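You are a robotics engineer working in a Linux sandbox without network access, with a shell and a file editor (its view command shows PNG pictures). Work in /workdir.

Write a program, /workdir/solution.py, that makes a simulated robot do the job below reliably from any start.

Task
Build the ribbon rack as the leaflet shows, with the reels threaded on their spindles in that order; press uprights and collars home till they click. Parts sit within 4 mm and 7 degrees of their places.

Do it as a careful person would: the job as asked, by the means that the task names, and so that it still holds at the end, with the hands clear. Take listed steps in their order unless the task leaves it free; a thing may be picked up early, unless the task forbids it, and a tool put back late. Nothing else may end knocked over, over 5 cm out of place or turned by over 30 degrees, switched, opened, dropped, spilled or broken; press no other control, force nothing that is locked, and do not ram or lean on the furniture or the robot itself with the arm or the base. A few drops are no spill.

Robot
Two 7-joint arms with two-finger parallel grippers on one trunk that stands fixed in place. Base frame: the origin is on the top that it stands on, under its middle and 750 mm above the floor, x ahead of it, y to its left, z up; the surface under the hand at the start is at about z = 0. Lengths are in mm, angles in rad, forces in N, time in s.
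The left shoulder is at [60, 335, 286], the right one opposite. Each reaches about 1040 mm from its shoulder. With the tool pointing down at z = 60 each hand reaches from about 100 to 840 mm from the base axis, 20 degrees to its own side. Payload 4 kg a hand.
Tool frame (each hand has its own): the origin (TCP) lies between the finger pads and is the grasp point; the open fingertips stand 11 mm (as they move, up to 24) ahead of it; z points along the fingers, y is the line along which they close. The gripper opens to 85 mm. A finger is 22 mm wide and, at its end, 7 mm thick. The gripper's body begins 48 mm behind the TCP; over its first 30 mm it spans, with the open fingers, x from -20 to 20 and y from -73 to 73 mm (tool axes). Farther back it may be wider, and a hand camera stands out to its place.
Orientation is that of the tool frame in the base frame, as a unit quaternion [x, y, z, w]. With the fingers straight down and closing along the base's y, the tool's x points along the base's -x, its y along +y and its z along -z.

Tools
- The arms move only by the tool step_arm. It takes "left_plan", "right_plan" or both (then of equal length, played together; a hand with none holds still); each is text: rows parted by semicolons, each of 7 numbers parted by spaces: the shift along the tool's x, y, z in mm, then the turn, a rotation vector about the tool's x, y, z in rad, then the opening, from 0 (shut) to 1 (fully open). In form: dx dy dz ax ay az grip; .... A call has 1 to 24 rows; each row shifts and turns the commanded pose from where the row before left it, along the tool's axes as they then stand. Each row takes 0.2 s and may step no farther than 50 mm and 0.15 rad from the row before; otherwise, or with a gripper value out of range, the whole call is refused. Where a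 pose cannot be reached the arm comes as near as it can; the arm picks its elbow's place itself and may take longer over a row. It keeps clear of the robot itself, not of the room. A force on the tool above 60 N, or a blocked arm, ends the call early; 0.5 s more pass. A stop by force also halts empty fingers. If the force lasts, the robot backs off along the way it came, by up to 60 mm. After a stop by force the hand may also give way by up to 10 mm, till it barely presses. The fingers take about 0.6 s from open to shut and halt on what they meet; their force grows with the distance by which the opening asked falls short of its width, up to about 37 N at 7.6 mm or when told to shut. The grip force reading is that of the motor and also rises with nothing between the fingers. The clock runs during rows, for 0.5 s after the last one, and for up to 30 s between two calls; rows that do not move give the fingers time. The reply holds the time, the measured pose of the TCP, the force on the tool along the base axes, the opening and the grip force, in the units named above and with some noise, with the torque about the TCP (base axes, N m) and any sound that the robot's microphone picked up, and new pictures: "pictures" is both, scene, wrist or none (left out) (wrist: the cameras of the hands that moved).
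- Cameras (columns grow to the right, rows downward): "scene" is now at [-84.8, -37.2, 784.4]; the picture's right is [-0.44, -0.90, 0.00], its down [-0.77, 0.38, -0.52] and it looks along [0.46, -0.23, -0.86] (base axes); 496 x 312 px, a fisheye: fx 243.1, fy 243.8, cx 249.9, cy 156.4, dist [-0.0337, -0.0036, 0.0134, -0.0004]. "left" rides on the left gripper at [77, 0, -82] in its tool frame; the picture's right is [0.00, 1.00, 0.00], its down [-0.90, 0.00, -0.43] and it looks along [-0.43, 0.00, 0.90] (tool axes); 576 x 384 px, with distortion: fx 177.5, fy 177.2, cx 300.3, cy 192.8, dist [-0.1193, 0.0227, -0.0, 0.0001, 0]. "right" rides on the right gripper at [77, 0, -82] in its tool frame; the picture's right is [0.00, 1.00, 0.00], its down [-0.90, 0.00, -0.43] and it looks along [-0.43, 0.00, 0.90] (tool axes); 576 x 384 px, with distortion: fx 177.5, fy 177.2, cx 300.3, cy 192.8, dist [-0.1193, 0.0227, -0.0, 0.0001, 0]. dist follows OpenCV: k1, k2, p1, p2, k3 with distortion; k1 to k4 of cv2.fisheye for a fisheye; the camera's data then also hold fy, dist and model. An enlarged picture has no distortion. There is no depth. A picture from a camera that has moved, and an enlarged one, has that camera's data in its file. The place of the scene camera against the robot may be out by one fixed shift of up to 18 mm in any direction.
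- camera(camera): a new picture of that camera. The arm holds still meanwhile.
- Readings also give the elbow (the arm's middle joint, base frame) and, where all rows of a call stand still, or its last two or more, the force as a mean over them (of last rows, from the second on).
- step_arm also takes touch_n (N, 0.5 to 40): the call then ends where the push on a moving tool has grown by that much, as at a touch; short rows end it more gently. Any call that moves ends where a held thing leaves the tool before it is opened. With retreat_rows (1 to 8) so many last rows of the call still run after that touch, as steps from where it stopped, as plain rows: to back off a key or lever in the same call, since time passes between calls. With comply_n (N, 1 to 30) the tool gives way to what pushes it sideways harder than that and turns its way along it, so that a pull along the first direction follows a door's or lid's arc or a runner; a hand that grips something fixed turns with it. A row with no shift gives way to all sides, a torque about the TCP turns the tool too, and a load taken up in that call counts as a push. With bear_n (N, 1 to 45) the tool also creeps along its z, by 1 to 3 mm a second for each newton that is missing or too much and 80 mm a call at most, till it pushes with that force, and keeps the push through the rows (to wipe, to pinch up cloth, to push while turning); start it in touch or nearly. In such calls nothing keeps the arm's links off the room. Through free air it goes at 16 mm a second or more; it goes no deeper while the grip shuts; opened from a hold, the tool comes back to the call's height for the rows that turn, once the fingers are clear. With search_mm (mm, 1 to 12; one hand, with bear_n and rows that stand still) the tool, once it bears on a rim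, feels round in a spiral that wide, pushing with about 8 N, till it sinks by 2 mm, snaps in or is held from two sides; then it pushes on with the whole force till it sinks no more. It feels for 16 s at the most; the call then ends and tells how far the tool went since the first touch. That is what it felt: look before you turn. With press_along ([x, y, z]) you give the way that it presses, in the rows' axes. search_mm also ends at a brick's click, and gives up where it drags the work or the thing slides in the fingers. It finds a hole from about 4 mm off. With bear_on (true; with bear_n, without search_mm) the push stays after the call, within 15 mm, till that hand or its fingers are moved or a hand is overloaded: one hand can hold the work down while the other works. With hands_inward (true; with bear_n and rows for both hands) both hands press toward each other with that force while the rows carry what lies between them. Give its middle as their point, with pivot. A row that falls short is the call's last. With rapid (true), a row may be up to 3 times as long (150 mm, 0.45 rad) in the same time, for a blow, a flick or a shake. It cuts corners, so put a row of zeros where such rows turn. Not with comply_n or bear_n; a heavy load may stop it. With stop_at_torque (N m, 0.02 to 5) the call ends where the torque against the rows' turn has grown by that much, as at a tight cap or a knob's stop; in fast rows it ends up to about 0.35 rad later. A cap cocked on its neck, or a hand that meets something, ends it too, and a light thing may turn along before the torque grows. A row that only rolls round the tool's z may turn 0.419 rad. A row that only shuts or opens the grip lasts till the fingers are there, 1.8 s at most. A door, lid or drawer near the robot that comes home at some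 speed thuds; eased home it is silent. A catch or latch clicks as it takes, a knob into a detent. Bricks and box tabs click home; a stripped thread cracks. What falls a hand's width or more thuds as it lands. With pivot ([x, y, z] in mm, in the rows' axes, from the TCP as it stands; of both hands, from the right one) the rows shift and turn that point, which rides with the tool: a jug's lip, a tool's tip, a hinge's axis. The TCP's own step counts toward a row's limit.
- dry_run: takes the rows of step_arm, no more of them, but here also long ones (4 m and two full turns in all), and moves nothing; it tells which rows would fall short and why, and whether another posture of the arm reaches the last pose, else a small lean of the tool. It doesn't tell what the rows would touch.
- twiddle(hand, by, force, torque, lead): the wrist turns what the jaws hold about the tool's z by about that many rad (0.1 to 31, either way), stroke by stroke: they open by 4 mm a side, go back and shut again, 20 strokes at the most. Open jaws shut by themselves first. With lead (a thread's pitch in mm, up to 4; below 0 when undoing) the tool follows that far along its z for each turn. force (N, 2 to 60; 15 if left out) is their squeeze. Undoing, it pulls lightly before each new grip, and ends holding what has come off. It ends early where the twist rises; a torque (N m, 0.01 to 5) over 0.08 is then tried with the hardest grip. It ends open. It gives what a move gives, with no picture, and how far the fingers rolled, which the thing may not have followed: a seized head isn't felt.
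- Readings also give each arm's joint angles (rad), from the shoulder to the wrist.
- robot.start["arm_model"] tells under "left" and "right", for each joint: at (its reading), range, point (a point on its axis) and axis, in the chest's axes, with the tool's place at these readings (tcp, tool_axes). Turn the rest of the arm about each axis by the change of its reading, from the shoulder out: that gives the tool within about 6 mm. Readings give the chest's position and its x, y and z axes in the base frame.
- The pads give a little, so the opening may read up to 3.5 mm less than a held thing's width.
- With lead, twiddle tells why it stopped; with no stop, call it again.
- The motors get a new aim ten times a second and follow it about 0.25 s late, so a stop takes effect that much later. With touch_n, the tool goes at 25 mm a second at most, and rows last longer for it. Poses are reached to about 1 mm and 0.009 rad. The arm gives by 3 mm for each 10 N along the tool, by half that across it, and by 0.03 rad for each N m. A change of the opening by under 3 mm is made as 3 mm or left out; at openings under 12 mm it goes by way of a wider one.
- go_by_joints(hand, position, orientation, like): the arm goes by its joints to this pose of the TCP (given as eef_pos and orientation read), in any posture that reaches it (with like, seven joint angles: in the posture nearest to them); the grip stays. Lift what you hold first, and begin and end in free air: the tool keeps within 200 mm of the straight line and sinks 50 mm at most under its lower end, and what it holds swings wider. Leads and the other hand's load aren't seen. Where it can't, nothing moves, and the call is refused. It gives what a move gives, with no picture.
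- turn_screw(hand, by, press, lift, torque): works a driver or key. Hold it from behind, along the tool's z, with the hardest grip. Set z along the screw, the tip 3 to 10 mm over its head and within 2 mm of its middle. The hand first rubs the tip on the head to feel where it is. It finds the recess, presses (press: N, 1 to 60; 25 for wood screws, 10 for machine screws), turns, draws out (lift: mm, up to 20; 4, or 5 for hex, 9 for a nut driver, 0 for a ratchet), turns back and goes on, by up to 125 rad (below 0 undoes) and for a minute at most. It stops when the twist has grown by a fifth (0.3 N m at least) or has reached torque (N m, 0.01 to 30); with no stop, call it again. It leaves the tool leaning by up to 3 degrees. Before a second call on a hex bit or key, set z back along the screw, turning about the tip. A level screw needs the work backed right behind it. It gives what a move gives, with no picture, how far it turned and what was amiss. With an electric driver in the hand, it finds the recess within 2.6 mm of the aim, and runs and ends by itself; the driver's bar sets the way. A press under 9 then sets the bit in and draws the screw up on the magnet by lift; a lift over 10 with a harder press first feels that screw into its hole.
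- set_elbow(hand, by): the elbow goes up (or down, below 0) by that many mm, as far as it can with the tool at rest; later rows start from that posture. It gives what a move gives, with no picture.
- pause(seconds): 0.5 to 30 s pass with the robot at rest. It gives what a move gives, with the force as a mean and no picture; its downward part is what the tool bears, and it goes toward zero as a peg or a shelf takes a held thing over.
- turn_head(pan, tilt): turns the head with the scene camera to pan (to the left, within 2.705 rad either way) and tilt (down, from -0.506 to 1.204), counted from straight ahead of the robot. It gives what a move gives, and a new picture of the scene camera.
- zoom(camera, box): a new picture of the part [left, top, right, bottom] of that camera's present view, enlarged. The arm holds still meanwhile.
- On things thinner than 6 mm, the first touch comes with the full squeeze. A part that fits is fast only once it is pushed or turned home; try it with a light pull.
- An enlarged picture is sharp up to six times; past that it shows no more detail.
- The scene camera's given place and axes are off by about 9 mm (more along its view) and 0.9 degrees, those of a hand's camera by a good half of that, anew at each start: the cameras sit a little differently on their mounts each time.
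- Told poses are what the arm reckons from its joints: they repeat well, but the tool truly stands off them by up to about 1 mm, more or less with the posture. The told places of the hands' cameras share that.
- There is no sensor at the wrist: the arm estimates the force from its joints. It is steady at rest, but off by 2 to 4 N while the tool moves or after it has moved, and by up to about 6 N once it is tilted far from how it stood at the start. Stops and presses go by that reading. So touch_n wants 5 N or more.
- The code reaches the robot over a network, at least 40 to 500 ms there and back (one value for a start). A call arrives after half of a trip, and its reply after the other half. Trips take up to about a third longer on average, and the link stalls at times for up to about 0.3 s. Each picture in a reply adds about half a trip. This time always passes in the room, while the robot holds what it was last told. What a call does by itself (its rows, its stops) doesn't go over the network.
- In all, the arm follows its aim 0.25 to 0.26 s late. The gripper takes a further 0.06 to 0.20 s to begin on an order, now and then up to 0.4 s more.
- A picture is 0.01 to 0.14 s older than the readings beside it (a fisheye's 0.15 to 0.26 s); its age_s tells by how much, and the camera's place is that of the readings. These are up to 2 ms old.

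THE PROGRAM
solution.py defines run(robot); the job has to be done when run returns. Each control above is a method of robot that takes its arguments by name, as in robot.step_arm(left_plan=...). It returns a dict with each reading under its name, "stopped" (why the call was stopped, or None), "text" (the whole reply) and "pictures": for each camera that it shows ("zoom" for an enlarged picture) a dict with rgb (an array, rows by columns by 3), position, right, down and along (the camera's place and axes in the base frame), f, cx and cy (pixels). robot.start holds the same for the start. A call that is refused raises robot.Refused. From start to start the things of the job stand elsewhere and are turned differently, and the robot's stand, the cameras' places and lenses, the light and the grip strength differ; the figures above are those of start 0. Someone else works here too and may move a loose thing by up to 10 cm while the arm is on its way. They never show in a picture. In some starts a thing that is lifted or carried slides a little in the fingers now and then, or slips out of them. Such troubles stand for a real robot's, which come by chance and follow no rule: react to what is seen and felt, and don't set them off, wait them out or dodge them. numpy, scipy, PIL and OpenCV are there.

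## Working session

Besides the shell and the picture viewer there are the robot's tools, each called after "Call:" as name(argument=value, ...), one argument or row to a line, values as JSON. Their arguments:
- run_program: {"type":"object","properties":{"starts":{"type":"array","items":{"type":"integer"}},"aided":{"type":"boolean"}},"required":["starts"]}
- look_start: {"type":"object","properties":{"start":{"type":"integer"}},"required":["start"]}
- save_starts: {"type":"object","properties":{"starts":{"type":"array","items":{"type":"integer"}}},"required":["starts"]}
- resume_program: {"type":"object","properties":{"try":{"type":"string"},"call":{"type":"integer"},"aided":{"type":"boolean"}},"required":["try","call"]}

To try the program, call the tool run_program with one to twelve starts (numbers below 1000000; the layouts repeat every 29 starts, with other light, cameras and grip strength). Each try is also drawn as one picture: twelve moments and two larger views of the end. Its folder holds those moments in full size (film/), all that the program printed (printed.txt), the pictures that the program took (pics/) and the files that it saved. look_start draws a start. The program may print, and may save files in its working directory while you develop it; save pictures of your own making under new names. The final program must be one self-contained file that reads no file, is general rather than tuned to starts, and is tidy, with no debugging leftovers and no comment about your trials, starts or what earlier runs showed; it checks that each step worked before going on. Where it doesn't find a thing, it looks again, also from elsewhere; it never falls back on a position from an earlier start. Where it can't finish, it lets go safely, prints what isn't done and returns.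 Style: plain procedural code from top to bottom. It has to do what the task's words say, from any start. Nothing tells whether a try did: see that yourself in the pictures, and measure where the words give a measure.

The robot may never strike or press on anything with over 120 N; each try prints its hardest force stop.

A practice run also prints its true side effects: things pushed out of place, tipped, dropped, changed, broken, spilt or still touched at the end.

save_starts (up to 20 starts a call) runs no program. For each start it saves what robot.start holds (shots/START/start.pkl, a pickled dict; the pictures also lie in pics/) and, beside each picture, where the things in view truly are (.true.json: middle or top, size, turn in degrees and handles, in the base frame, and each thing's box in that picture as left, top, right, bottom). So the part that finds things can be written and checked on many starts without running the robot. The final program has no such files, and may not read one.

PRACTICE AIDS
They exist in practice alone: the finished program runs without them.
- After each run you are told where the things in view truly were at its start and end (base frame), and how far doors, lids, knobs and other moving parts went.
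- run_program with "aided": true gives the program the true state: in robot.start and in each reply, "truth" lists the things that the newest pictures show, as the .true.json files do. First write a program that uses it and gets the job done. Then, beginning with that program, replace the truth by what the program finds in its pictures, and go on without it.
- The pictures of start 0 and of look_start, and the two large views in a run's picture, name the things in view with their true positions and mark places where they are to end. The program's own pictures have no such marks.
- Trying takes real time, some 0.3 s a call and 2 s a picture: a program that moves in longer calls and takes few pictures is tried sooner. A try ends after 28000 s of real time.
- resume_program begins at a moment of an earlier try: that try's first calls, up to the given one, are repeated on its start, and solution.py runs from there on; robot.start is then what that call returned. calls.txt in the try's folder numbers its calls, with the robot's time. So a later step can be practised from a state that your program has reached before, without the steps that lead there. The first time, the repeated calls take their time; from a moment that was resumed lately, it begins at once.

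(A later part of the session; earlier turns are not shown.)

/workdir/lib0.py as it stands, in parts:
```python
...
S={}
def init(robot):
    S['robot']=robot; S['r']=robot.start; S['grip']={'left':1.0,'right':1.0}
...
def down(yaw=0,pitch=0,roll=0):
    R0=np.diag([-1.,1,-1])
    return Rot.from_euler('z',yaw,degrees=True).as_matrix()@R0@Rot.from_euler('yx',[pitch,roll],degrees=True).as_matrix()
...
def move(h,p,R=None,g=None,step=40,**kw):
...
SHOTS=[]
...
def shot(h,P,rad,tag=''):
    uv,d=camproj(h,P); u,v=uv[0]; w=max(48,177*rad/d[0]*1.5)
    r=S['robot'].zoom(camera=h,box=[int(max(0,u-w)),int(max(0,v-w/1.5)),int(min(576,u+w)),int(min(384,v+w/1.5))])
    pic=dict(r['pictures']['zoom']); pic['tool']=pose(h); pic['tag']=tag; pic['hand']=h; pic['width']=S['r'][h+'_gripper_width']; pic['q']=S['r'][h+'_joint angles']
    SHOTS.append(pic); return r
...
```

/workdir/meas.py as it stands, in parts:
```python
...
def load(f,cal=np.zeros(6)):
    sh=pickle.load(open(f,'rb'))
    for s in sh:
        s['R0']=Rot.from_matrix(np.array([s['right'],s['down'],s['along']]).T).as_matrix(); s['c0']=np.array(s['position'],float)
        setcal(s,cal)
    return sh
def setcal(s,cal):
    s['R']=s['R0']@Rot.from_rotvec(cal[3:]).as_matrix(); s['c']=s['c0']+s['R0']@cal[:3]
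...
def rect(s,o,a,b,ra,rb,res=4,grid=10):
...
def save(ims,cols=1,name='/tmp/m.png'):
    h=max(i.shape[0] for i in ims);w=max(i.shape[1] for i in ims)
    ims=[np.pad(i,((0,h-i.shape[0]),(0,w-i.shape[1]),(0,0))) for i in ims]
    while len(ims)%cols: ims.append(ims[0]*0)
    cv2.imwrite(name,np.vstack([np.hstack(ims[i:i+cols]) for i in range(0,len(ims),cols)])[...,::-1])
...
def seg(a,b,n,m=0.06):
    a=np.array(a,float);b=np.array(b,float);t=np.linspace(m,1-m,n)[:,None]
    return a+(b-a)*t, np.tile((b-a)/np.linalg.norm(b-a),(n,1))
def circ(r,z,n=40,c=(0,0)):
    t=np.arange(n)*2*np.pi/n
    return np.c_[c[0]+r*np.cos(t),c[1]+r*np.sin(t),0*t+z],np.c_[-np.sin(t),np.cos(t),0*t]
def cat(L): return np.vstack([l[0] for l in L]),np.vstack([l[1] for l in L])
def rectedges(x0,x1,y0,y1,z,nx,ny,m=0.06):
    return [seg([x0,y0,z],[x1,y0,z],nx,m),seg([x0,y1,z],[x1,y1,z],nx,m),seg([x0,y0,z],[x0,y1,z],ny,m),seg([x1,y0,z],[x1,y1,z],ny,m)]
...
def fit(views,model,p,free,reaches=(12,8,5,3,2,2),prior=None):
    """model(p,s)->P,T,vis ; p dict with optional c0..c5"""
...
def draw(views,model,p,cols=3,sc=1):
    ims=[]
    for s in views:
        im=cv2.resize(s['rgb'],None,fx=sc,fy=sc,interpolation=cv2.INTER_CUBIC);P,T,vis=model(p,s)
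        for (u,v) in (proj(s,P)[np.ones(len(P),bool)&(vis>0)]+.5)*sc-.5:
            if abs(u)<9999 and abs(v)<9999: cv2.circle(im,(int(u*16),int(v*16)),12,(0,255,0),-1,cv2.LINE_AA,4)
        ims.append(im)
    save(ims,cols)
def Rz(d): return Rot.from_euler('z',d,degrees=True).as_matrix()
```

View /tmp/m.png

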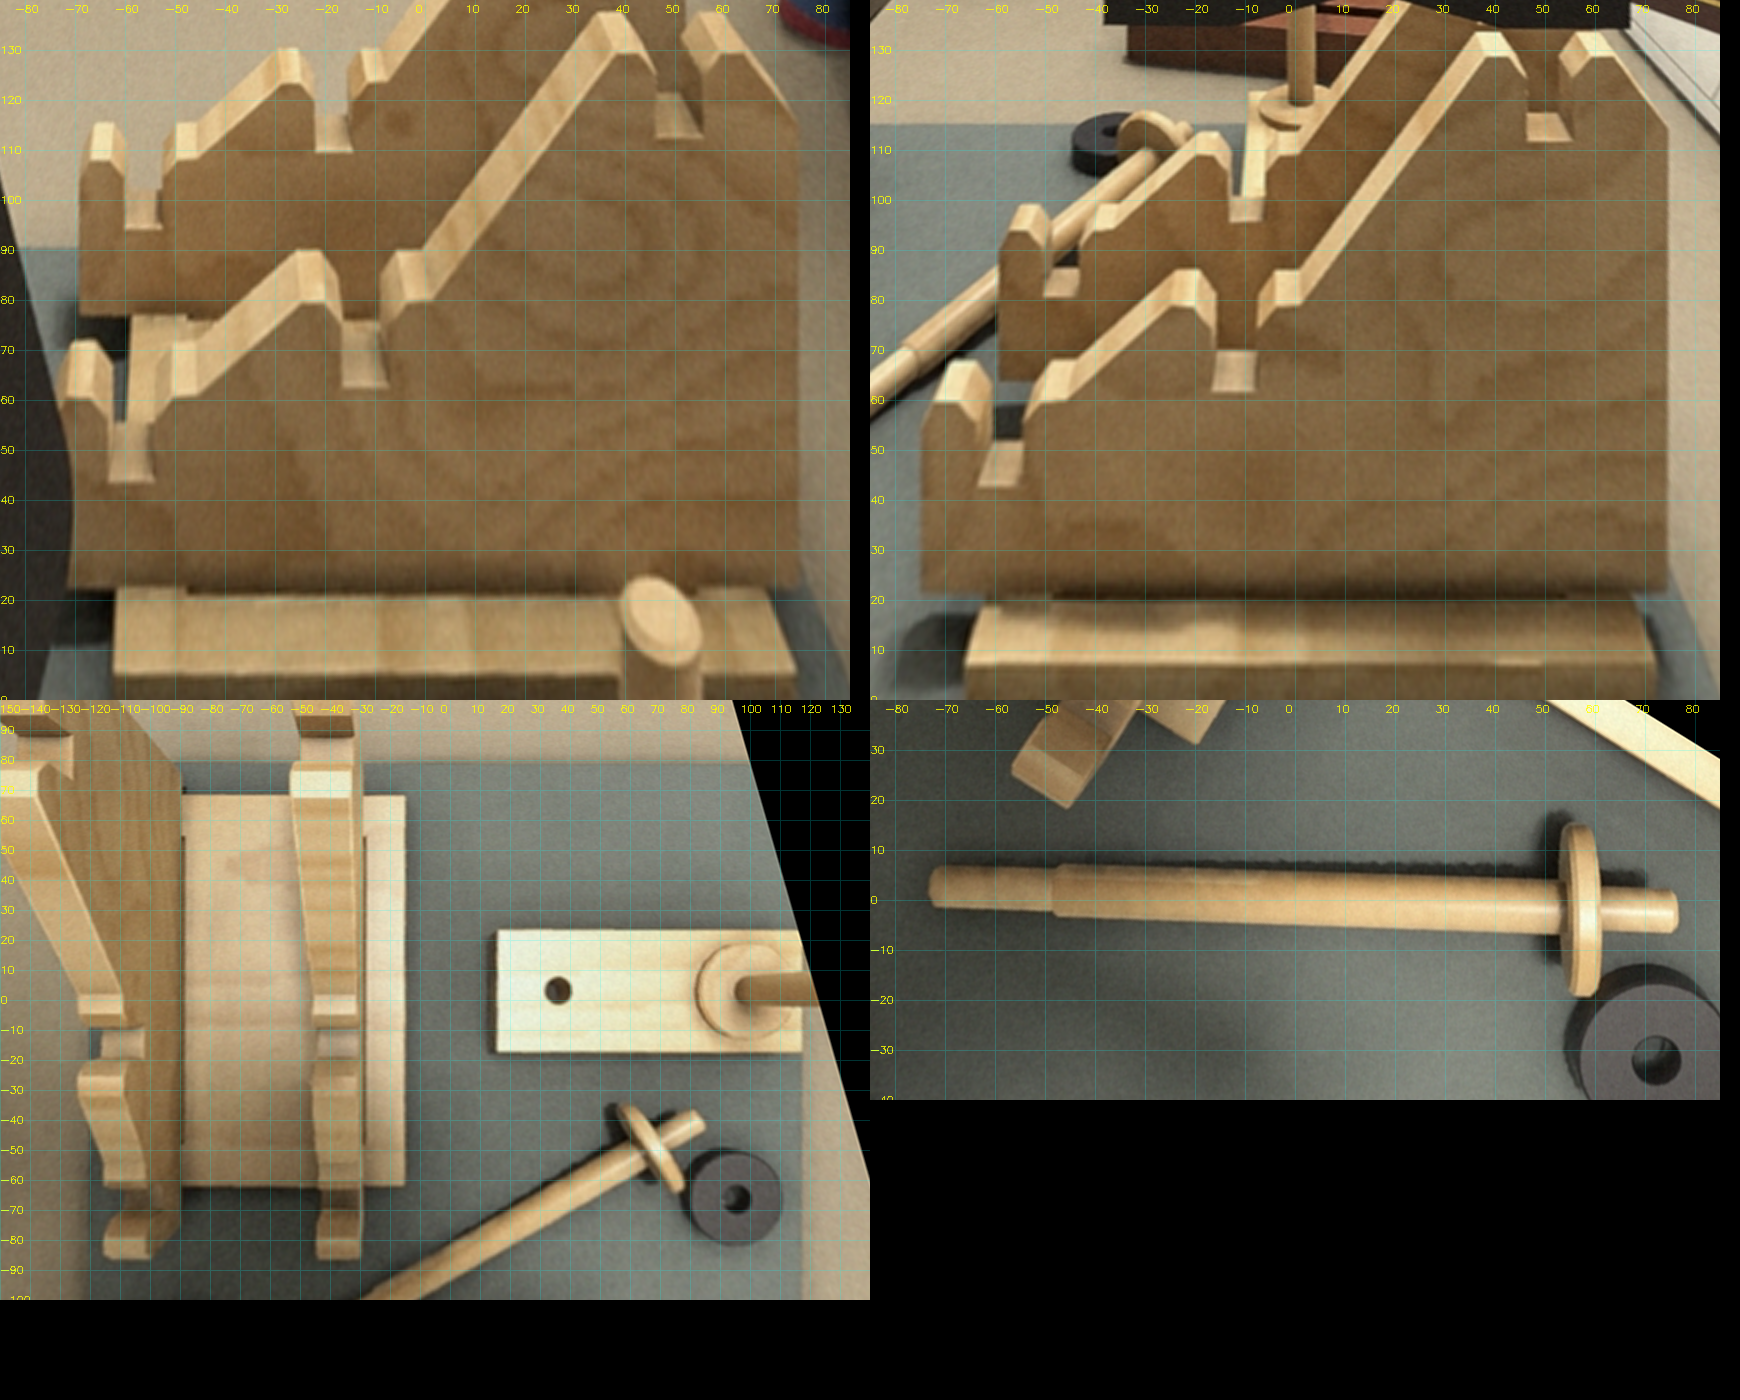

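```bash
cd /workdir; cat > m2.py <<'E'
from meas import *
sh=load('runs/007_start0/shots.pkl')
cal=dict(zip(['c%d'%i for i in range(6)],[-3.24,-2.45,6.28,-2.81,-4.87,.52]))
def turned(prof,o,ax,s):
    """prof: list of (z0,z1,r,n)"""
    ax=ax/np.linalg.norm(ax); e1=np.cross(ax,s['c']-o);e1/=np.linalg.norm(e1);e2=np.cross(e1,ax); R=np.c_[e1,e2,ax]
    c=R.T@(s['c']-o); L=[]
    for z0,z1,r,n in prof:
        sn=r/c[1];cs=np.sqrt(1-sn*sn)
        for sg in(-1,1): L.append(seg([sg*r*cs,r*sn,z0],[sg*r*cs,r*sn,z1],n,.15))
        L+= [circ(r,z0,24),circ(r,z1,24)]
    P,T=cat(L); d=c-P; d/=np.linalg.norm(d,axis=1,keepdims=True)
    Q=P[:,None]+d[:,None]*np.r_[.5,1,1.5,2:60:1.5][None,:,None]; rr=np.hypot(Q[...,0],Q[...,1]); hid=np.zeros(len(P),bool)
    for z0,z1,r,n in prof: hid|=((rr<r-.15)&(Q[...,2]>z0+.05)&(Q[...,2]<z1-.05)).any(1)
    return P@R.T+o,T@R.T,~hid
def sp(p,s):
    ax=Rz(p['yaw'])@[np.cos(np.radians(p['el'])),0,np.sin(np.radians(p['el']))]
    return turned([(0,p['a'],p['r0'],4),(p['a'],p['b'],p['rf'],2),(p['b'],p['cc'],p['r1'],20),(p['cc'],p['L'],p['r2'],6)],np.array([p['x'],p['y'],p['z']]),ax,s)
p=dict(cal,x=521.5,y=-229,z=26,yaw=-58,el=-5.5,a=16,b=21,cc=123,L=149,r0=4,rf=16,r1=5,r2=4)
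V=[sh[i] for i in (19,20,25,28,15,17)]
p=fit(V,sp,p,['x','y','z','yaw','el'],(12,8,5,3))
p=fit(V,sp,p,[k for k in p if k not in cal],(5,3,2,2))
draw(V,sp,p)
def bar(p,s):
    ax=Rz(p['yaw'])@[np.cos(np.radians(p['el'])),0,np.sin(np.radians(p['el']))]
    return turned([(-p['L'],-p['a'],p['rk'],2),(-p['a'],p['a'],p['r'],30),(p['a'],p['L'],p['rk'],2)],np.array([p['x'],p['y'],p['z']]),ax,s)
p=dict(cal,x=650,y=-310,z=24,yaw=90,el=0,a=75,L=84,rk=7.5,r=4)
V=[sh[i] for i in (21,26,29,27)]
p=fit(V,bar,p,['x','y','z','yaw','el'],(8,5,3));p=fit(V,bar,p,[k for k in p if k not in cal],(5,3,2,2))
def col(p,s):
    P,T=cat([circ(p['r'],p['z']),circ(p['ri'],p['z'],20)]);return P+[p['x'],p['y'],0],T,1
p=dict(cal,x=608,y=-401,z=18,r=15,ri=4.5)
V=[sh[i] for i in (18,23,27)]
p=fit(V,col,p,[k for k in p if k not in cal],(6,5,3,2,2))
def stand(p,s):
    P,T=cat(rectedges(-p['a'],p['a'],-p['b'],p['b'],p['z'],8,16)+[circ(p['r'],p['z'],20,(0,-p['h']))]);R=Rz(p['yaw']);return P@R.T+[p['x'],p['y'],0],T@R.T,1
p=dict(cal,x=480,y=-245,z=24,a=20,b=50,r=4.5,h=30,yaw=0)
V=[sh[i] for i in (2,6,13,15,17,22)]
p=fit(V,stand,p,[k for k in p if k not in cal],(6,5,3,2,2))
def sp2(p,s):
    return turned([(p['a'],p['b'],p['rf'],2),(p['b'],p['cc'],p['r1'],20),(p['cc'],p['L'],p['r2'],6)],np.array([p['x'],p['y'],0]),np.array([p['tx'],p['ty'],1000]),s)
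p=dict(cal,x=480,y=-215,a=25,b=30,cc=132,L=158,rf=16,r1=5,r2=4,tx=0,ty=0)
p=fit(V,sp2,p,[k for k in p if k not in cal],(6,5,3,2,2))
prof=[(-75,0),(-75,34.5),(-72,39),(-66,39),(-63,34),(-63,21.5),(-53.5,21.5),(-53.5,34),(-50.5,39),(-45,39),(-24,57.5),(-19,57.5),(-16,52.5),(-16,40.5),(-7,40.5),(-7,52.5),(-4,57.5),(1.5,57.5),(38,108),(43,108),(46.5,103),(46.5,90.7),(55.5,90.7),(55.5,103),(58.5,108),(64,108),(75,93),(75,0)]
def up(p,s):
    y=-339 if s['c'][1]>-375 else -411
    q=[(483-p['y%d'%i],y,21+p['z%d'%i]) for i in range(len(prof))]
    P,T=cat([seg(q[i-1],q[i],6,.2) for i in range(len(q))]);return P,T,1
p=dict(cal);
for i,(y,z) in enumerate(prof): p['y%d'%i]=y;p['z%d'%i]=z
V=[sh[i] for i in (7,16,33)]
p=fit(V,up,p,[k for k in p if k not in cal],(2,2))
E
python3 m2.py
```

```text
{'x': 521.37, 'y': -229.53, 'z': 26.21, 'yaw': -57.93, 'el': -5.68} med px [0.25, 0.23, 0.96, 0.82, 1.08, 0.32]
{'x': 521.61, 'y': -229.84, 'z': 26.22, 'yaw': -58.03, 'el': -5.47, 'a': 15.52, 'b': 20.62, 'cc': 122.22, 'L': 147.59, 'r0': 3.99, 'rf': 15.03, 'r1': 5.04, 'r2': 4.07} med px [0.15, 0.16, 1.15, 0.26, 0.62, 0.28]
{'x': 650.09, 'y': -310.26, 'z': 23.42, 'yaw': 89.9, 'el': 0.05} med px [0.59, 0.57, 0.32, 1.4]
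{'x': 650.08, 'y': -310.27, 'z': 23.51, 'yaw': 89.89, 'el': -0.2, 'a': 74.78, 'L': 83.78, 'rk': 7.88, 'r': 3.95} med px [0.48, 0.34, 0.39, 0.43]
{'x': 607.85, 'y': -400.93, 'z': 18.7, 'r': 15.48, 'ri': 4.83} med px [0.44, 0.44, 0.8]
{'x': 479.87, 'y': -245.39, 'z': 25.38, 'a': 19.92, 'b': 49.91, 'r': 4.29, 'h': 30.02, 'yaw': -0.09} med px [0.21, 0.26, 0.15, 0.11, 0.12, 0.17]
{'x': 479.96, 'y': -215.51, 'a': 26.17, 'b': 30.37, 'cc': 132.49, 'L': 157.55, 'rf': 15.92, 'r1': 4.88, 'r2': 3.91, 'tx': 1.04, 'ty': 0.83} med px [0.47, 0.35, 0.56, 0.32, 0.27, 0.29]
{'y0': -74.94, 'z0': -0.01, 'y1': -74.32, 'z1': 33.6, 'y2': -71.65, 'z2': 39.28, 'y3': -66.69, 'z3': 38.86, 'y4': -64.03, 'z4': 35.33, 'y5': -62.84, 'z5': 21.92, 'y6': -54.81, 'z6': 21.71, 'y7': -53.89, 'z7': 35.09, 'y8': -49.85, 'z8': 39.24, 'y9': -45.37, 'z9': 39.49, 'y10': -24.71, 'z10': 58.12, 'y11': -19.3, 'z11': 57.48, 'y12': -15.28, 'z12': 49.93, 'y13': -17.08, 'z13': 40.79, 'y14': -7.4, 'z14': 40.91, 'y15': -7.39, 'z15': 53.63, 'y16': -3.25, 'z16': 58.11, 'y17': 1.4, 'z17': 58.52, 'y18': 38.42, 'z18': 108.04, 'y19': 42.96, 'z19': 108.03, 'y20': 46.72, 'z20': 101.93, 'y21': 46.07, 'z21': 90.92, 'y22': 55.92, 'z22': 90.95, 'y23': 55.02, 'z23': 102.72, 'y24': 59.43, 'z24': 107.97, 'y25': 63.74, 'z25': 108.05, 'y26': 74.53, 'z26': 93.85, 'y27': 74.76, 'z27': -0.35} med px [0.2, 0.55, 0.33]
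```

View /tmp/m.png

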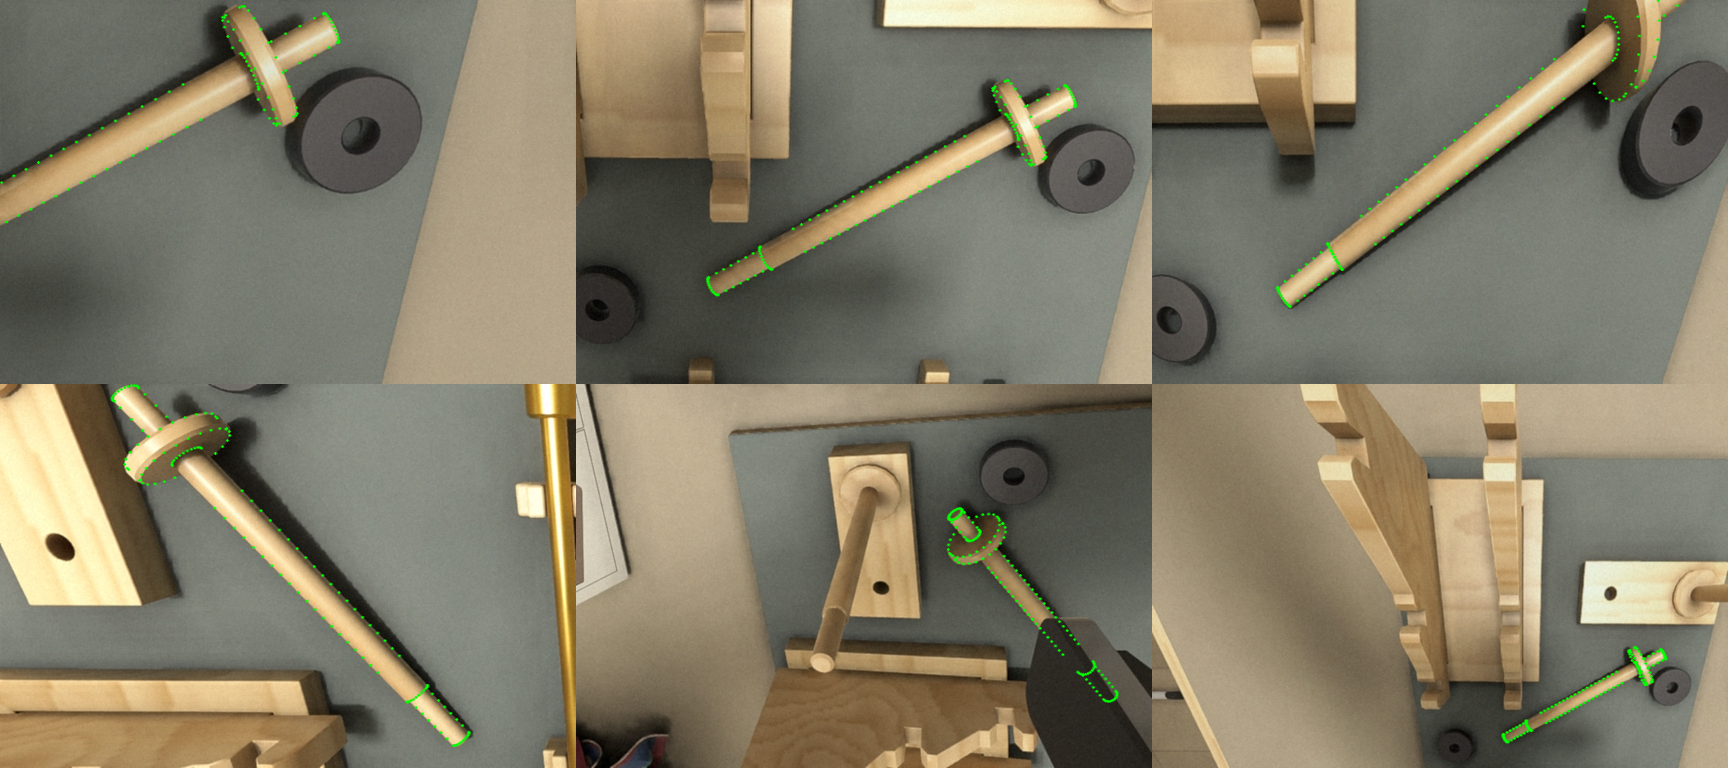

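```bash
cd /workdir; cat > ex.py <<'E'
def run(robot):
    init(robot)
    move('right',[560,-200,400],down(0))
    move('left',[500,300,400],down(0))
    R=down(-90,-64.5)
    r=robot.go_by_joints(hand='left',position=[560,300,400],orientation=list(Rot.from_matrix(R).as_quat())); S['r']=r
    print(r['text'])
    P=[560,-100,480]
    move('right',[560,-100,400],down(0))
    shot('left',P,150,'side'); shot('left',[560,-100,430],70,'side')
    move('right',[560,-100,400],down(-90))
    shot('left',P,150,'front'); shot('left',[560,-100,430],70,'front')
    for g in (0.63,0.35,0.12):
        r=move('right',[560,-100,400],down(-90),g); S['r']=robot.pause(seconds=0.5); print(g,S['r']['right_gripper_width'])
        shot('left',[560,-100,430],70,'front')
        S['r']=robot.camera(camera='right')
    pickle.dump(SHOTS,open('shots.pkl','wb'))
E
cat lib0.py ex.py > solution.py
```

```text
(no output)
```

Call:
run_program(
  starts=[0],
)

```text
start 0: the program crashed; ended at 27 s after 13 calls; force stops 0; side effects: none; picture: runs/008_start0/film.png
truly, at the start (base frame, mm): ribbon rack base middle [455.0, -42.0, 12.0], turned 103.0 degrees; reel spindle middle [561.0, -292.0, 19.0], turned 32.0 degrees; narrow ribbon reel middle [454.0, 210.0, 18.0], turned 90.0 degrees; narrow ribbon reel middle [626.0, 296.0, 18.0], turned 90.0 degrees; narrow ribbon reel middle [540.0, 124.0, 18.0], turned 90.0 degrees; narrow ribbon reel middle [454.0, 296.0, 18.0], turned 90.0 degrees; narrow ribbon reel middle [658.0, 217.0, 18.0], turned 83.0 degrees; reel spindle middle [480.0, -215.0, 84.0], turned 90.0 degrees; wide ribbon reel middle [422.0, 124.0, 21.0], turned 167.0 degrees; wide ribbon reel middle [540.0, 296.0, 21.0], turned 90.0 degrees; wide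 ribbon reel middle [664.0, 16.0, 13.0], turned 145.0 degrees; wide ribbon reel middle [540.0, 210.0, 21.0], turned 90.0 degrees; guide bar middle [650.0, -310.0, 24.0], turned 90.0 degrees; rack upright middle [483.0, -405.0, 69.0], turned 90.0 degrees; rack upright middle [483.0, -345.0, 69.0], turned 90.0 degrees; spindle collar middle [608.0, -401.0, 13.0], turned -90.0 degrees
truly, at the end (base frame, mm): ribbon rack base middle [455.0, -42.0, 12.0], turned 103.0 degrees; reel spindle middle [561.0, -292.0, 19.0], turned 32.0 degrees; narrow ribbon reel middle [454.0, 210.0, 18.0], turned 90.0 degrees; narrow ribbon reel middle [626.0, 296.0, 18.0], turned 90.0 degrees; narrow ribbon reel middle [540.0, 124.0, 18.0], turned 90.0 degrees; narrow ribbon reel middle [454.0, 296.0, 18.0], turned 90.0 degrees; narrow ribbon reel middle [658.0, 217.0, 18.0], turned 83.0 degrees; reel spindle middle [480.0, -215.0, 84.0], turned 90.0 degrees; wide ribbon reel middle [422.0, 124.0, 21.0], turned 167.0 degrees; wide ribbon reel middle [540.0, 296.0, 21.0], turned 90.0 degrees; wide ribbon reel middle [664.0, 16.0, 13.0], turned 145.0 degrees; wide ribbon reel middle [540.0, 210.0, 21.0], turned 90.0 degrees; guide bar middle [650.0, -310.0, 24.0], turned 90.0 degrees; rack upright middle [483.0, -405.0, 69.0], turned 90.0 degrees; rack upright middle [483.0, -345.0, 69.0], turned 90.0 degrees; spindle collar middle [608.0, -401.0, 13.0], turned -90.0 degrees
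right at [ 560.5 -200.5  399.7] err [ 0.5 -0.5 -0.3] [0.002 0.004 0.   ] F [-0.4, -1.0, -0.2] j [-0.145, 0.686, -1.07, 0.841, 0.616, 1.866, 2.534] t 1.5
left at [499.8 300.3 400.2] err [-0.2  0.3  0.2] [0.    0.    0.002] F [0.5, 0.1, -1.3] j [-0.312, 0.365, -0.604, 1.175, 0.204, 1.662, 2.899] t 3.6
t: 16.8
left_eef_pos: [559.9, 300.1, 399.4]
left_orientation: [0.597, 0.599, -0.377, 0.378]
left_wrist_force: [2.6, -0.1, 3.7]
left_ft_torque: [0.6, 0.12, -0.31]
left_gripper_width: 85.3
left_grasp_force: 0.1
left_joint angles: [-0.817, 0.766, -0.74, 1.178, -0.613, 1.597, -1.337]
left_elbow: [252.0, 546.1, 591.8]
right_eef_pos: [560.4, -200.3, 399.9]
right_orientation: [0.0, 1.0, 0.0, 0.0]
right_wrist_force: [-0.7, -1.1, 0.5]
right_ft_torque: [0.17, -0.17, 0.01]
right_gripper_width: 85.3
right_grasp_force: 0.2
right_joint angles: [-0.145, 0.684, -1.07, 0.845, 0.616, 1.862, 2.532]
right_elbow: [317.0, -376.1, 616.0]
chest position: [0.1, 0.1, 285.7]
chest axes: [[1.0, 0.0, 0.0], [0.0, 1.0, 0.0], [0.0, 0.0, 1.0]]
head pan, tilt: [-0.459, 1.026]
right at [559.7 -99.2 399.7] err [-0.3  0.8 -0.3] [-0.002  0.     0.   ] F [-1.3, -0.9, 1.3] j [0.148, 0.757, -0.991, 0.649, 0.661, 1.932, 2.423] t 18.3
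right at [ 559.9 -100.4  400.3] err [-0.1 -0.4  0.3] [ 0.001  0.001 -0.003] F [-0.3, -0.2, -0.1] j [0.197, 0.703, -0.733, 0.656, 0.469, 1.887, 0.927] t 22.3
right at [ 560.  -100.8  400.1] err [ 0.  -0.8  0.1] [0.001 0.001 0.001] F [-0.6, -0.3, 0.4] j [0.195, 0.703, -0.733, 0.656, 0.469, 1.887, 0.93] t 24.6
0.63 54.0
Traceback (most recent call last):
  File "solution.py", line 65, in run
    r=move('right',[560,-100,400],down(-90),g); S['r']=robot.pause(seconds=0.5); print(g,S['r']['right_gripper_width'])
  File "solution.py", line 21, in move
    p0,R0=pose(h)
          ~~~~^^^
  File "solution.py", line 7, in pose
    r=S['r']; return np.array(r[h+'_eef_pos'],float), Rot.from_quat(r[h+'_orientation']).as_matrix()
                              ~^^^^^^^^^^^^^^
KeyError: 'right_eef_pos'
```

```bash
cd /workdir; ls runs/008_start0/pics | grep png | tr '\n' ' '; cat > meas2.py <<'E'
from meas import *
import json,glob
def loadpic(f,cal=np.zeros(6)):
    s=json.load(open(f[:-4]+'.json')); s['rgb']=np.ascontiguousarray(cv2.imread(f)[...,::-1])
    s['R0']=Rot.from_matrix(np.array([s['right'],s['down'],s['along']]).T).as_matrix(); s['c0']=np.array(s['position'],float); setcal(s,cal); return s
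E
python3 - <<'E'
from meas2 import *
fs=sorted(glob.glob('runs/008_start0/pics/*zoom.png'));sh=[loadpic(f) for f in fs]
o=[560,-100,400]
save([rect(sh[0],o,[-1,0,0],[0,0,1],(-80,130),(-30,240),3),rect(sh[2],o,[-1,0,0],[0,0,1],(-100,100),(-30,240),3),rect(sh[4],o,[-1,0,0],[0,0,1],(-80,80),(-30,105),4)],3)
E
```

```text
000_left.png 000_right.png 000_scene.png 006_zoom.png 007_zoom.png 010_zoom.png 011_zoom.png 014_zoom.png 015_right.png 
```

View /tmp/m.png

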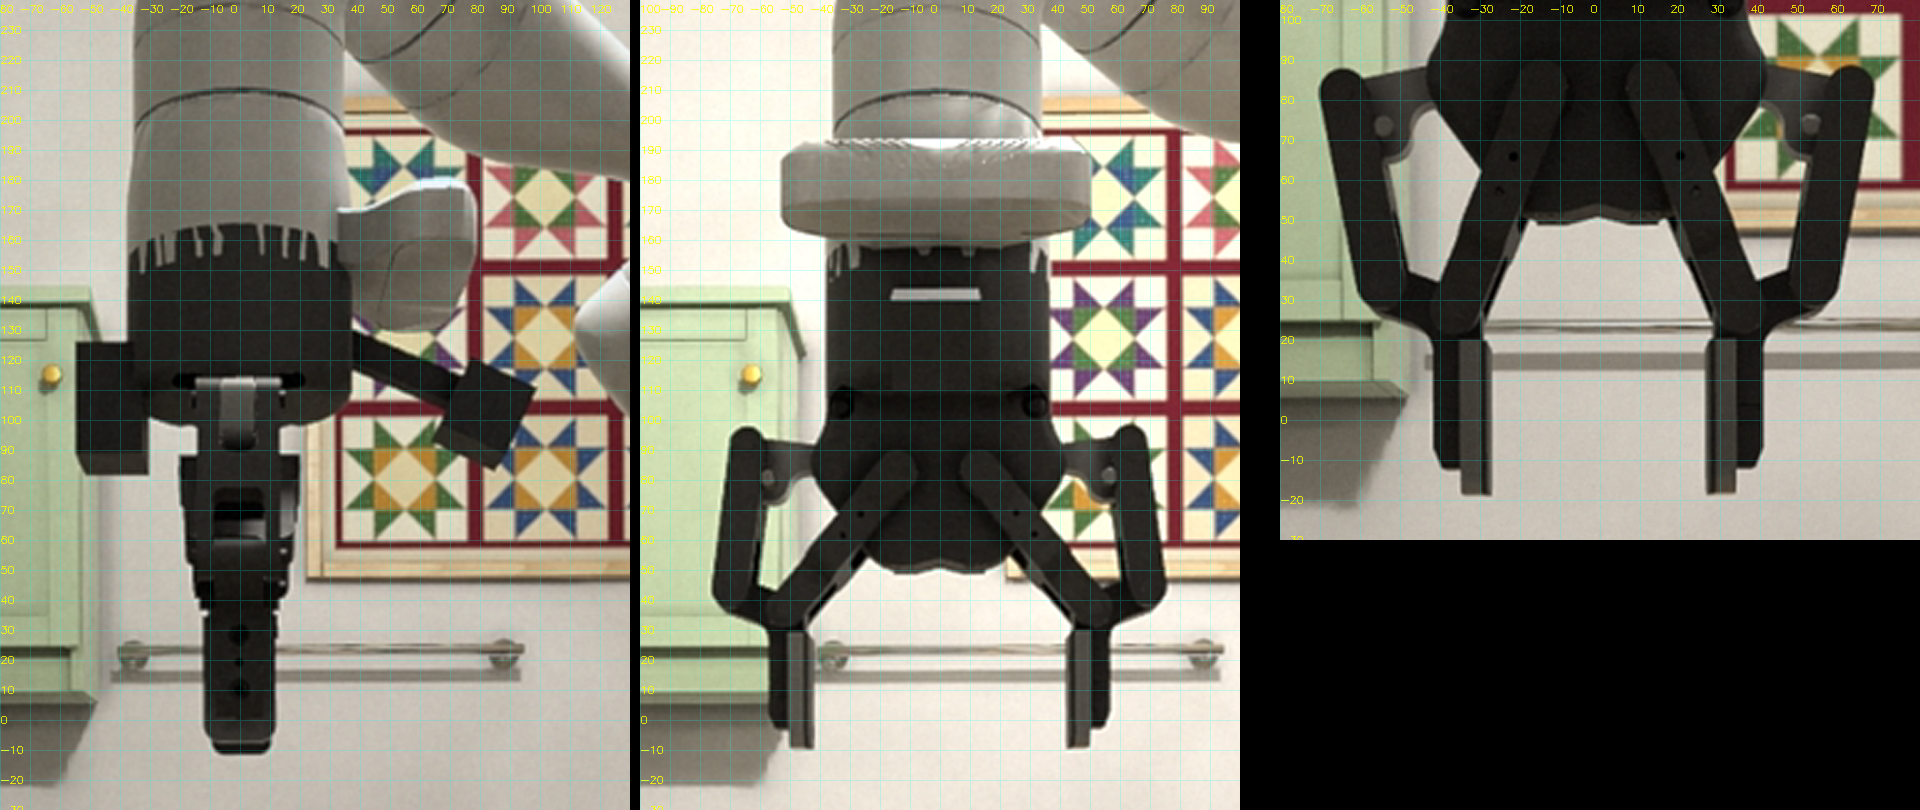

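```bash
cd /workdir; python3 - <<'E'
from meas2 import *
cal=np.array([-3.24,-2.45,6.28,-.00281,-.00487,.00052])
sh=load('runs/007_start0/shots.pkl',cal)
a=loadpic('runs/006_start0/pics/008_zoom.png',cal); b=loadpic('runs/005_start0/pics/006_zoom.png',cal)
def ray(s,u,v): 
    d=s['R']@[(u-s['cx'])/s['f'],(v-s['cy'])/s['f'],1];return d/np.linalg.norm(d)
def onz(s,u,v,z):
    d=ray(s,u,v);return s['c']+d*(z-s['c'][2])/d[2]
print(onz(b,(1194-921)/1.6,308/1.6,2),onz(b,(1603-921)/1.6,338/1.6,2))
p0=onz(b,(1194-921)/1.6,308/1.6,2);p1=onz(b,(1603-921)/1.6,338/1.6,2)
e=(p1-p0)/np.linalg.norm(p1-p0)
for u,v,p in((1789,89,p0),):
    d=ray(a,576-(u-921)/1.6,384-v/1.6); t=((p-a['c'])@e)/(d@e); print('top',a['c']+t*d)
s=loadpic('runs/003_start0/pics/002_zoom.png')
d=ray(s,199/1.3,305/1.3);t=((p0-s['c'])@e)/(d@e);print(s['c']+t*d)
for u,v in((233,405),(504,423)):print(onz(s,u/1.3,v/1.3,0))
t=loadpic('runs/003_start0/pics/005_zoom.png',cal)
m=loadpic('runs/003_start0/pics/007_zoom.png')
save([rect(t,[540,-310,8],[0,1,0],[-1,0,0],(-170,150),(-170,170),2.5,20),rect(m,[540,210,8],[0,1,0],[-1,0,0],(-150,150),(-170,170),2.5,20),rect(sh[26],[650,-310,24],[0,1,0],[-1,0,0],(-100,100),(-40,40),4),sh[23]['rgb']],2)
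E
```

```text
[332.95735146 136.80612121   2.        ] [ 306.77076568 -285.27396124    2.        ]
top [185.4240901  145.95934251 265.68323454]
[197.52488952 145.20858777 246.39335056]
[150.25094374 139.51905631   0.        ]
[ 122.23792291 -280.81953427    0.        ]
```

View /tmp/m.png

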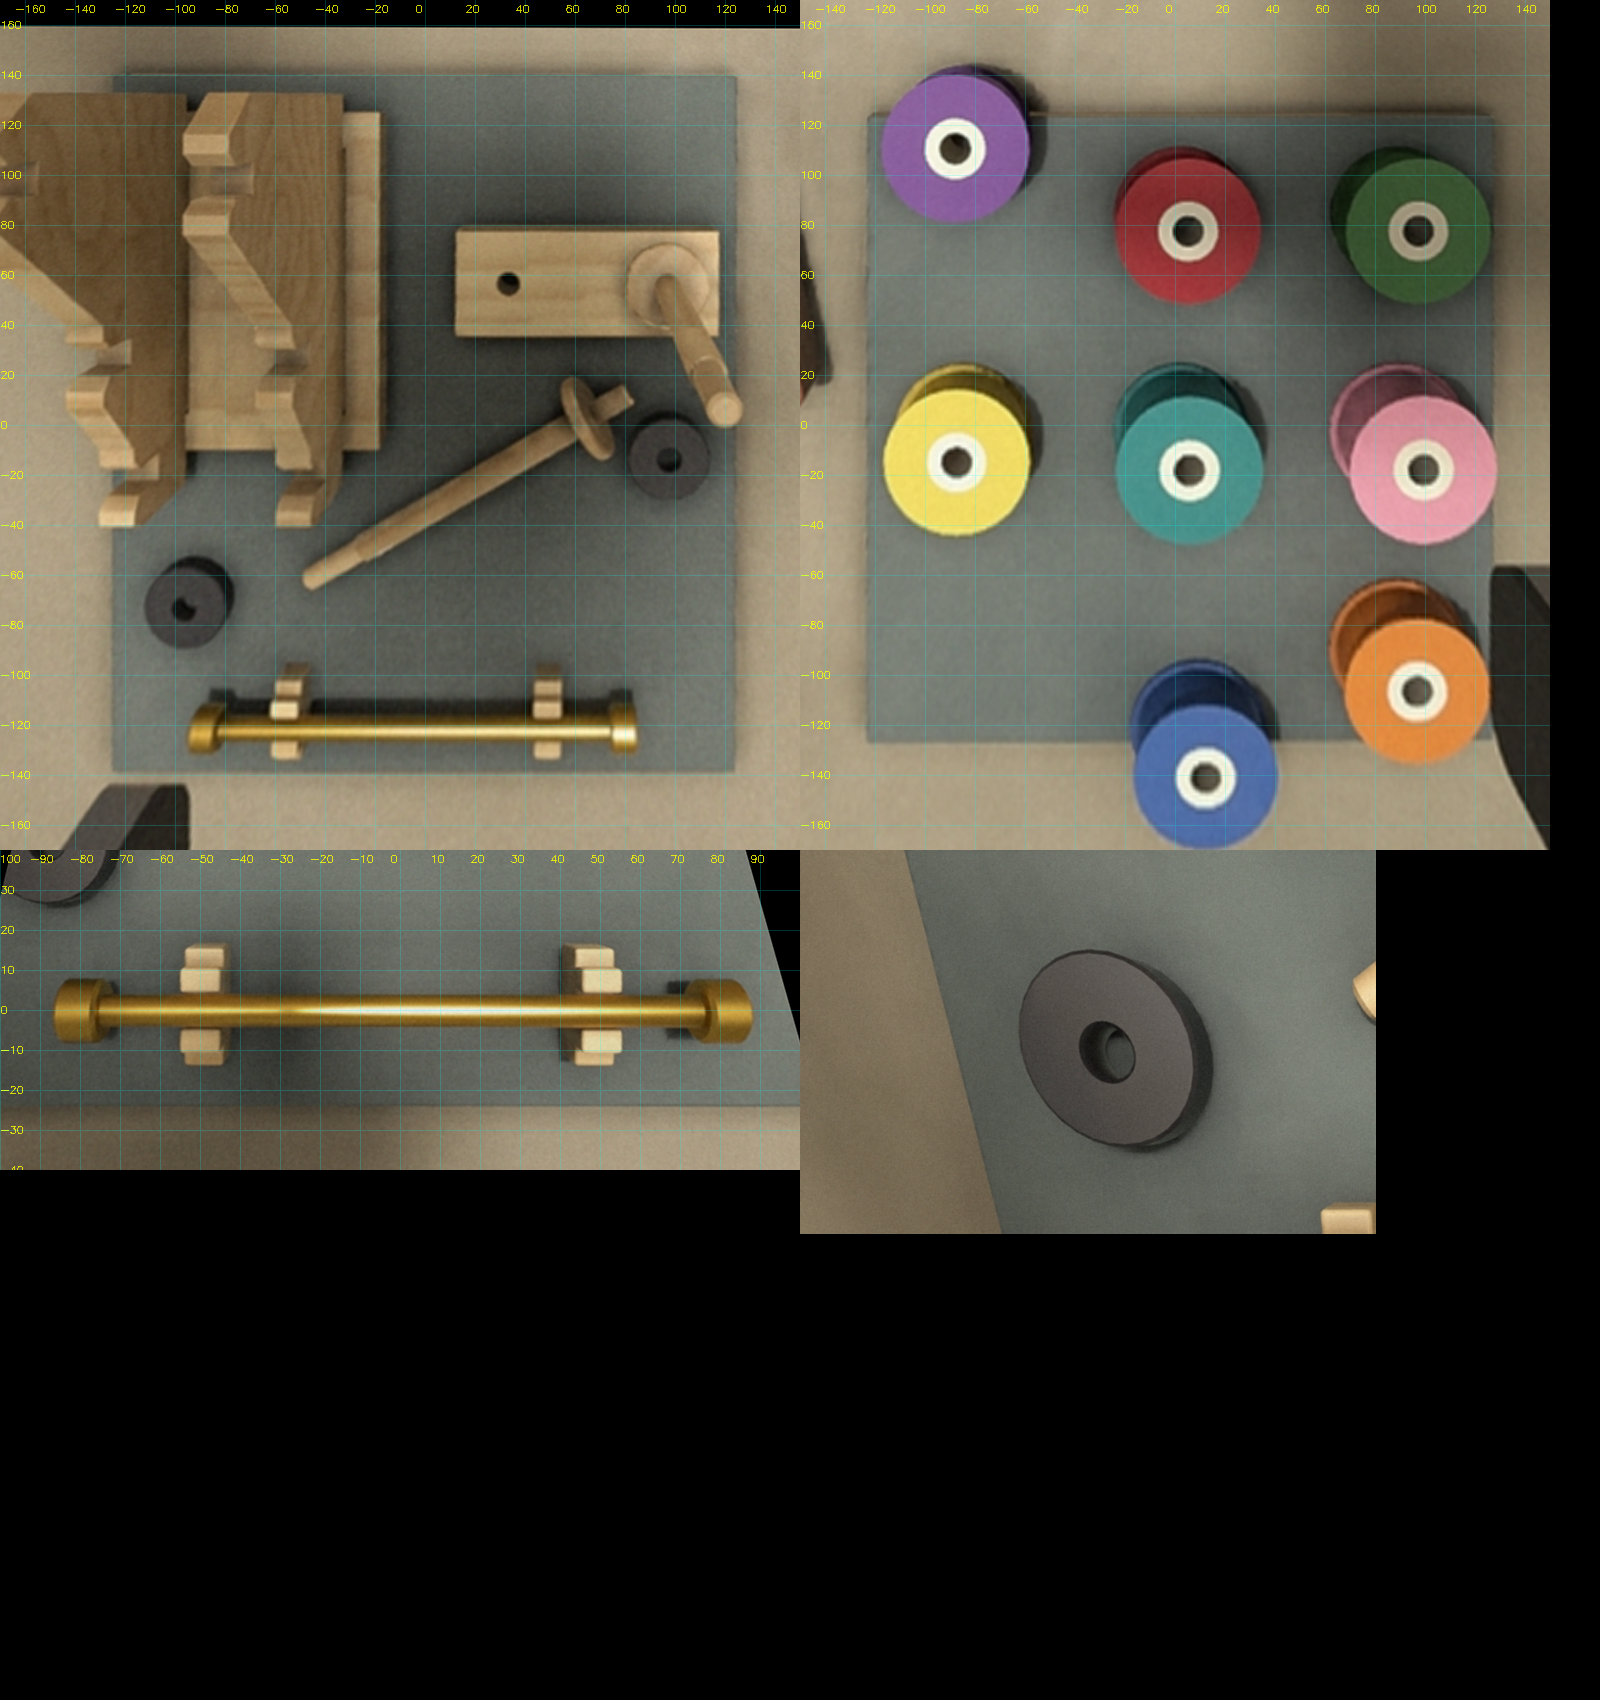

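```bash
cd /workdir; cat > kin.py <<'E'
import pickle,numpy as np,cv2
from scipy.spatial.transform import Rotation as Rot
st=pickle.load(open('shots/0/start.pkl','rb'))
def rv(v): return cv2.Rodrigues(np.array(v,float))[0]
def fk(h,q):
    m=st['arm_model'][h]; R=np.eye(3); t=np.array(st['chest position'],float); pts=[];ax=[]
    for a,p,d in zip(np.array(m['axis']),np.array(m['point']),np.array(q)-m['at']):
        pts.append(R@p+t); ax.append(R@a); E=rv(a*d); t=t+R@(p-E@p); R=R@E
    p=R@m['tcp']+t; pts=np.array(pts);ax=np.array(ax)
    return p,R@np.array(m['tool_axes']).T,np.vstack([np.cross(ax,p-pts).T,ax.T*300]),pts
def track(h,q,p1,R1,W=np.ones(7),k=0,qref=None):
    q=np.array(q,float);p0,R0,_,_=fk(h,q); w=Rot.from_matrix(R1@R0.T).as_rotvec(); n=int(max(np.linalg.norm(p1-p0)/10,np.linalg.norm(w)/.04))+1
    for i in list(range(1,n+1))+[n]*2:
        p,R,J,_=fk(h,q); e=np.r_[p0+(p1-p0)*i/n-p,300*Rot.from_matrix(rv(w*i/n)@R0@R.T).as_rotvec()]
        Jp=(J*W).T@np.linalg.inv((J*W)@J.T+np.eye(6)); q+=Jp@e
        if k: q+=(np.eye(7)-Jp@J)@(qref-q)*k
    return q
if __name__=='__main__':
    sh=pickle.load(open('runs/007_start0/shots.pkl','rb')); q=st['right_joint angles'];last=None
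    np.set_printoptions(precision=2,suppress=True)
    for s in sh:
        if last is not None and np.allclose(last,s['q'],atol=.02): continue
        p,R=s['tool']; print(np.array(s['q']),track('right',q,p,R)-s['q'],fk('right',s['q'])[0]-p); q=last=s['q']
E
python3 kin.py
cat > ex.py <<'E'
def run(robot):
    init(robot)
    move('left',[400,450,330],down(30))
    move('right',[620,-110,330],down(0))
    move('right',[620,-110,40],down(0),0.2)
    def st(plan,**k):
        r=robot.step_arm(right_plan=plan,**k); S['r']=r
        print(plan[:40],k,r['t'],r['right_eef_pos'],r['right_orientation'],r['right_wrist_force'],r['right_gripper_width'],r['stopped']); return r
    z='0 0 0 0 0 0 0.2'
    st(z);st(z);st(z)
    for i in range(3): st('0.3 0 0 0 0 0 0.2')
    for i in range(3): st('-0.3 0.3 0 0 0 0 0.2')
    st('0 0 0 0.004 0 0 0.2');st('0 0 0 -0.004 0 0 0.2')
    r=st(';'.join(['0 0 2 0 0 0 0.2']*15),touch_n=6); print(r['text']); print(list(r))
    st(z);st(z+';'+z+';'+z)
    st('0 0 2 0 0 0 0.2');st('0 0 2 0 0 0 0.2');st('0 0 -4 0 0 0 0.2');st('0 0 -10 0 0 0 0.2')
    r=st(';'.join(['0 0 10 0 0 0 0.2']*3),touch_n=6)
    st(z)
    r=st(';'.join([z]*10),bear_n=30); print(r['text'])
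    st(z)
    st('0 0 -20 0 0 0 0.2')
    r=robot.dry_run(right_plan='0 0 -200 0 0 0 1;-400 0 0 0 0 0 1'); print(r)
E
cat lib0.py ex.py > solution.py
```

```text
[ 0.04  0.82 -0.98  1.32  0.67  1.34  2.13] [-0.    0.   -0.01  0.    0.01  0.01 -0.01] [ 0.11  0.47 -0.29]
[ 0.14  0.62 -0.85  1.49  0.48  1.26  1.3 ] [ 0.01 -0.01  0.02  0.   -0.01 -0.    0.01] [ 0.64 -0.06  0.12]
[ 0.11  0.56 -0.63  1.65  0.37  1.06  0.71] [-0.    0.   -0.01 -0.    0.   -0.   -0.  ] [-0.17 -1.27 -0.49]
[ 0.27  0.46 -0.46  1.58  0.22  0.96  0.01] [-0.   -0.   -0.01  0.    0.   -0.   -0.  ] [-0.03 -0.   -0.46]
[ 0.49  0.53 -0.23  1.52  0.13  1.11 -0.75] [-0.   -0.   -0.01  0.    0.   -0.   -0.  ] [ 0.08 -0.46 -0.56]
[-0.01  0.7  -0.62  1.22  0.21  1.53  0.83] [ 0.01 -0.    0.01 -0.   -0.01 -0.    0.01] [-0.17  0.06  0.38]
[-0.56  0.78 -1.05  1.46  0.69  1.3   2.6 ] [ 0. -0.  0.  0. -0. -0.  0.] [ 0.28  0.03 -0.12]
[-0.31  1.08 -0.91  0.99  0.79  1.37  2.72] [-0.    0.   -0.01  0.    0.01  0.   -0.01] [0.09 0.12 0.03]
[-0.22  0.98 -0.63  0.93  0.52  1.36  1.29] [ 0.  0.  0.  0. -0.  0.  0.] [0.52 0.46 0.63]
[-0.96  0.61 -0.75  1.54  0.44  1.16  1.69] [-0. -0.  0.  0. -0. -0.  0.] [ 0.33 -0.53 -0.38]
[-0.76  0.63 -0.31  1.54  0.22  1.    0.39] [ 0.  0.  0. -0.  0.  0. -0.] [ 0.08  0.01 -0.09]
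[-0.45  0.56  0.09  1.64 -0.06  0.94 -1.  ] [ 0. -0.  0.  0. -0.  0.  0.] [ 0.22 -0.5  -0.1 ]
```

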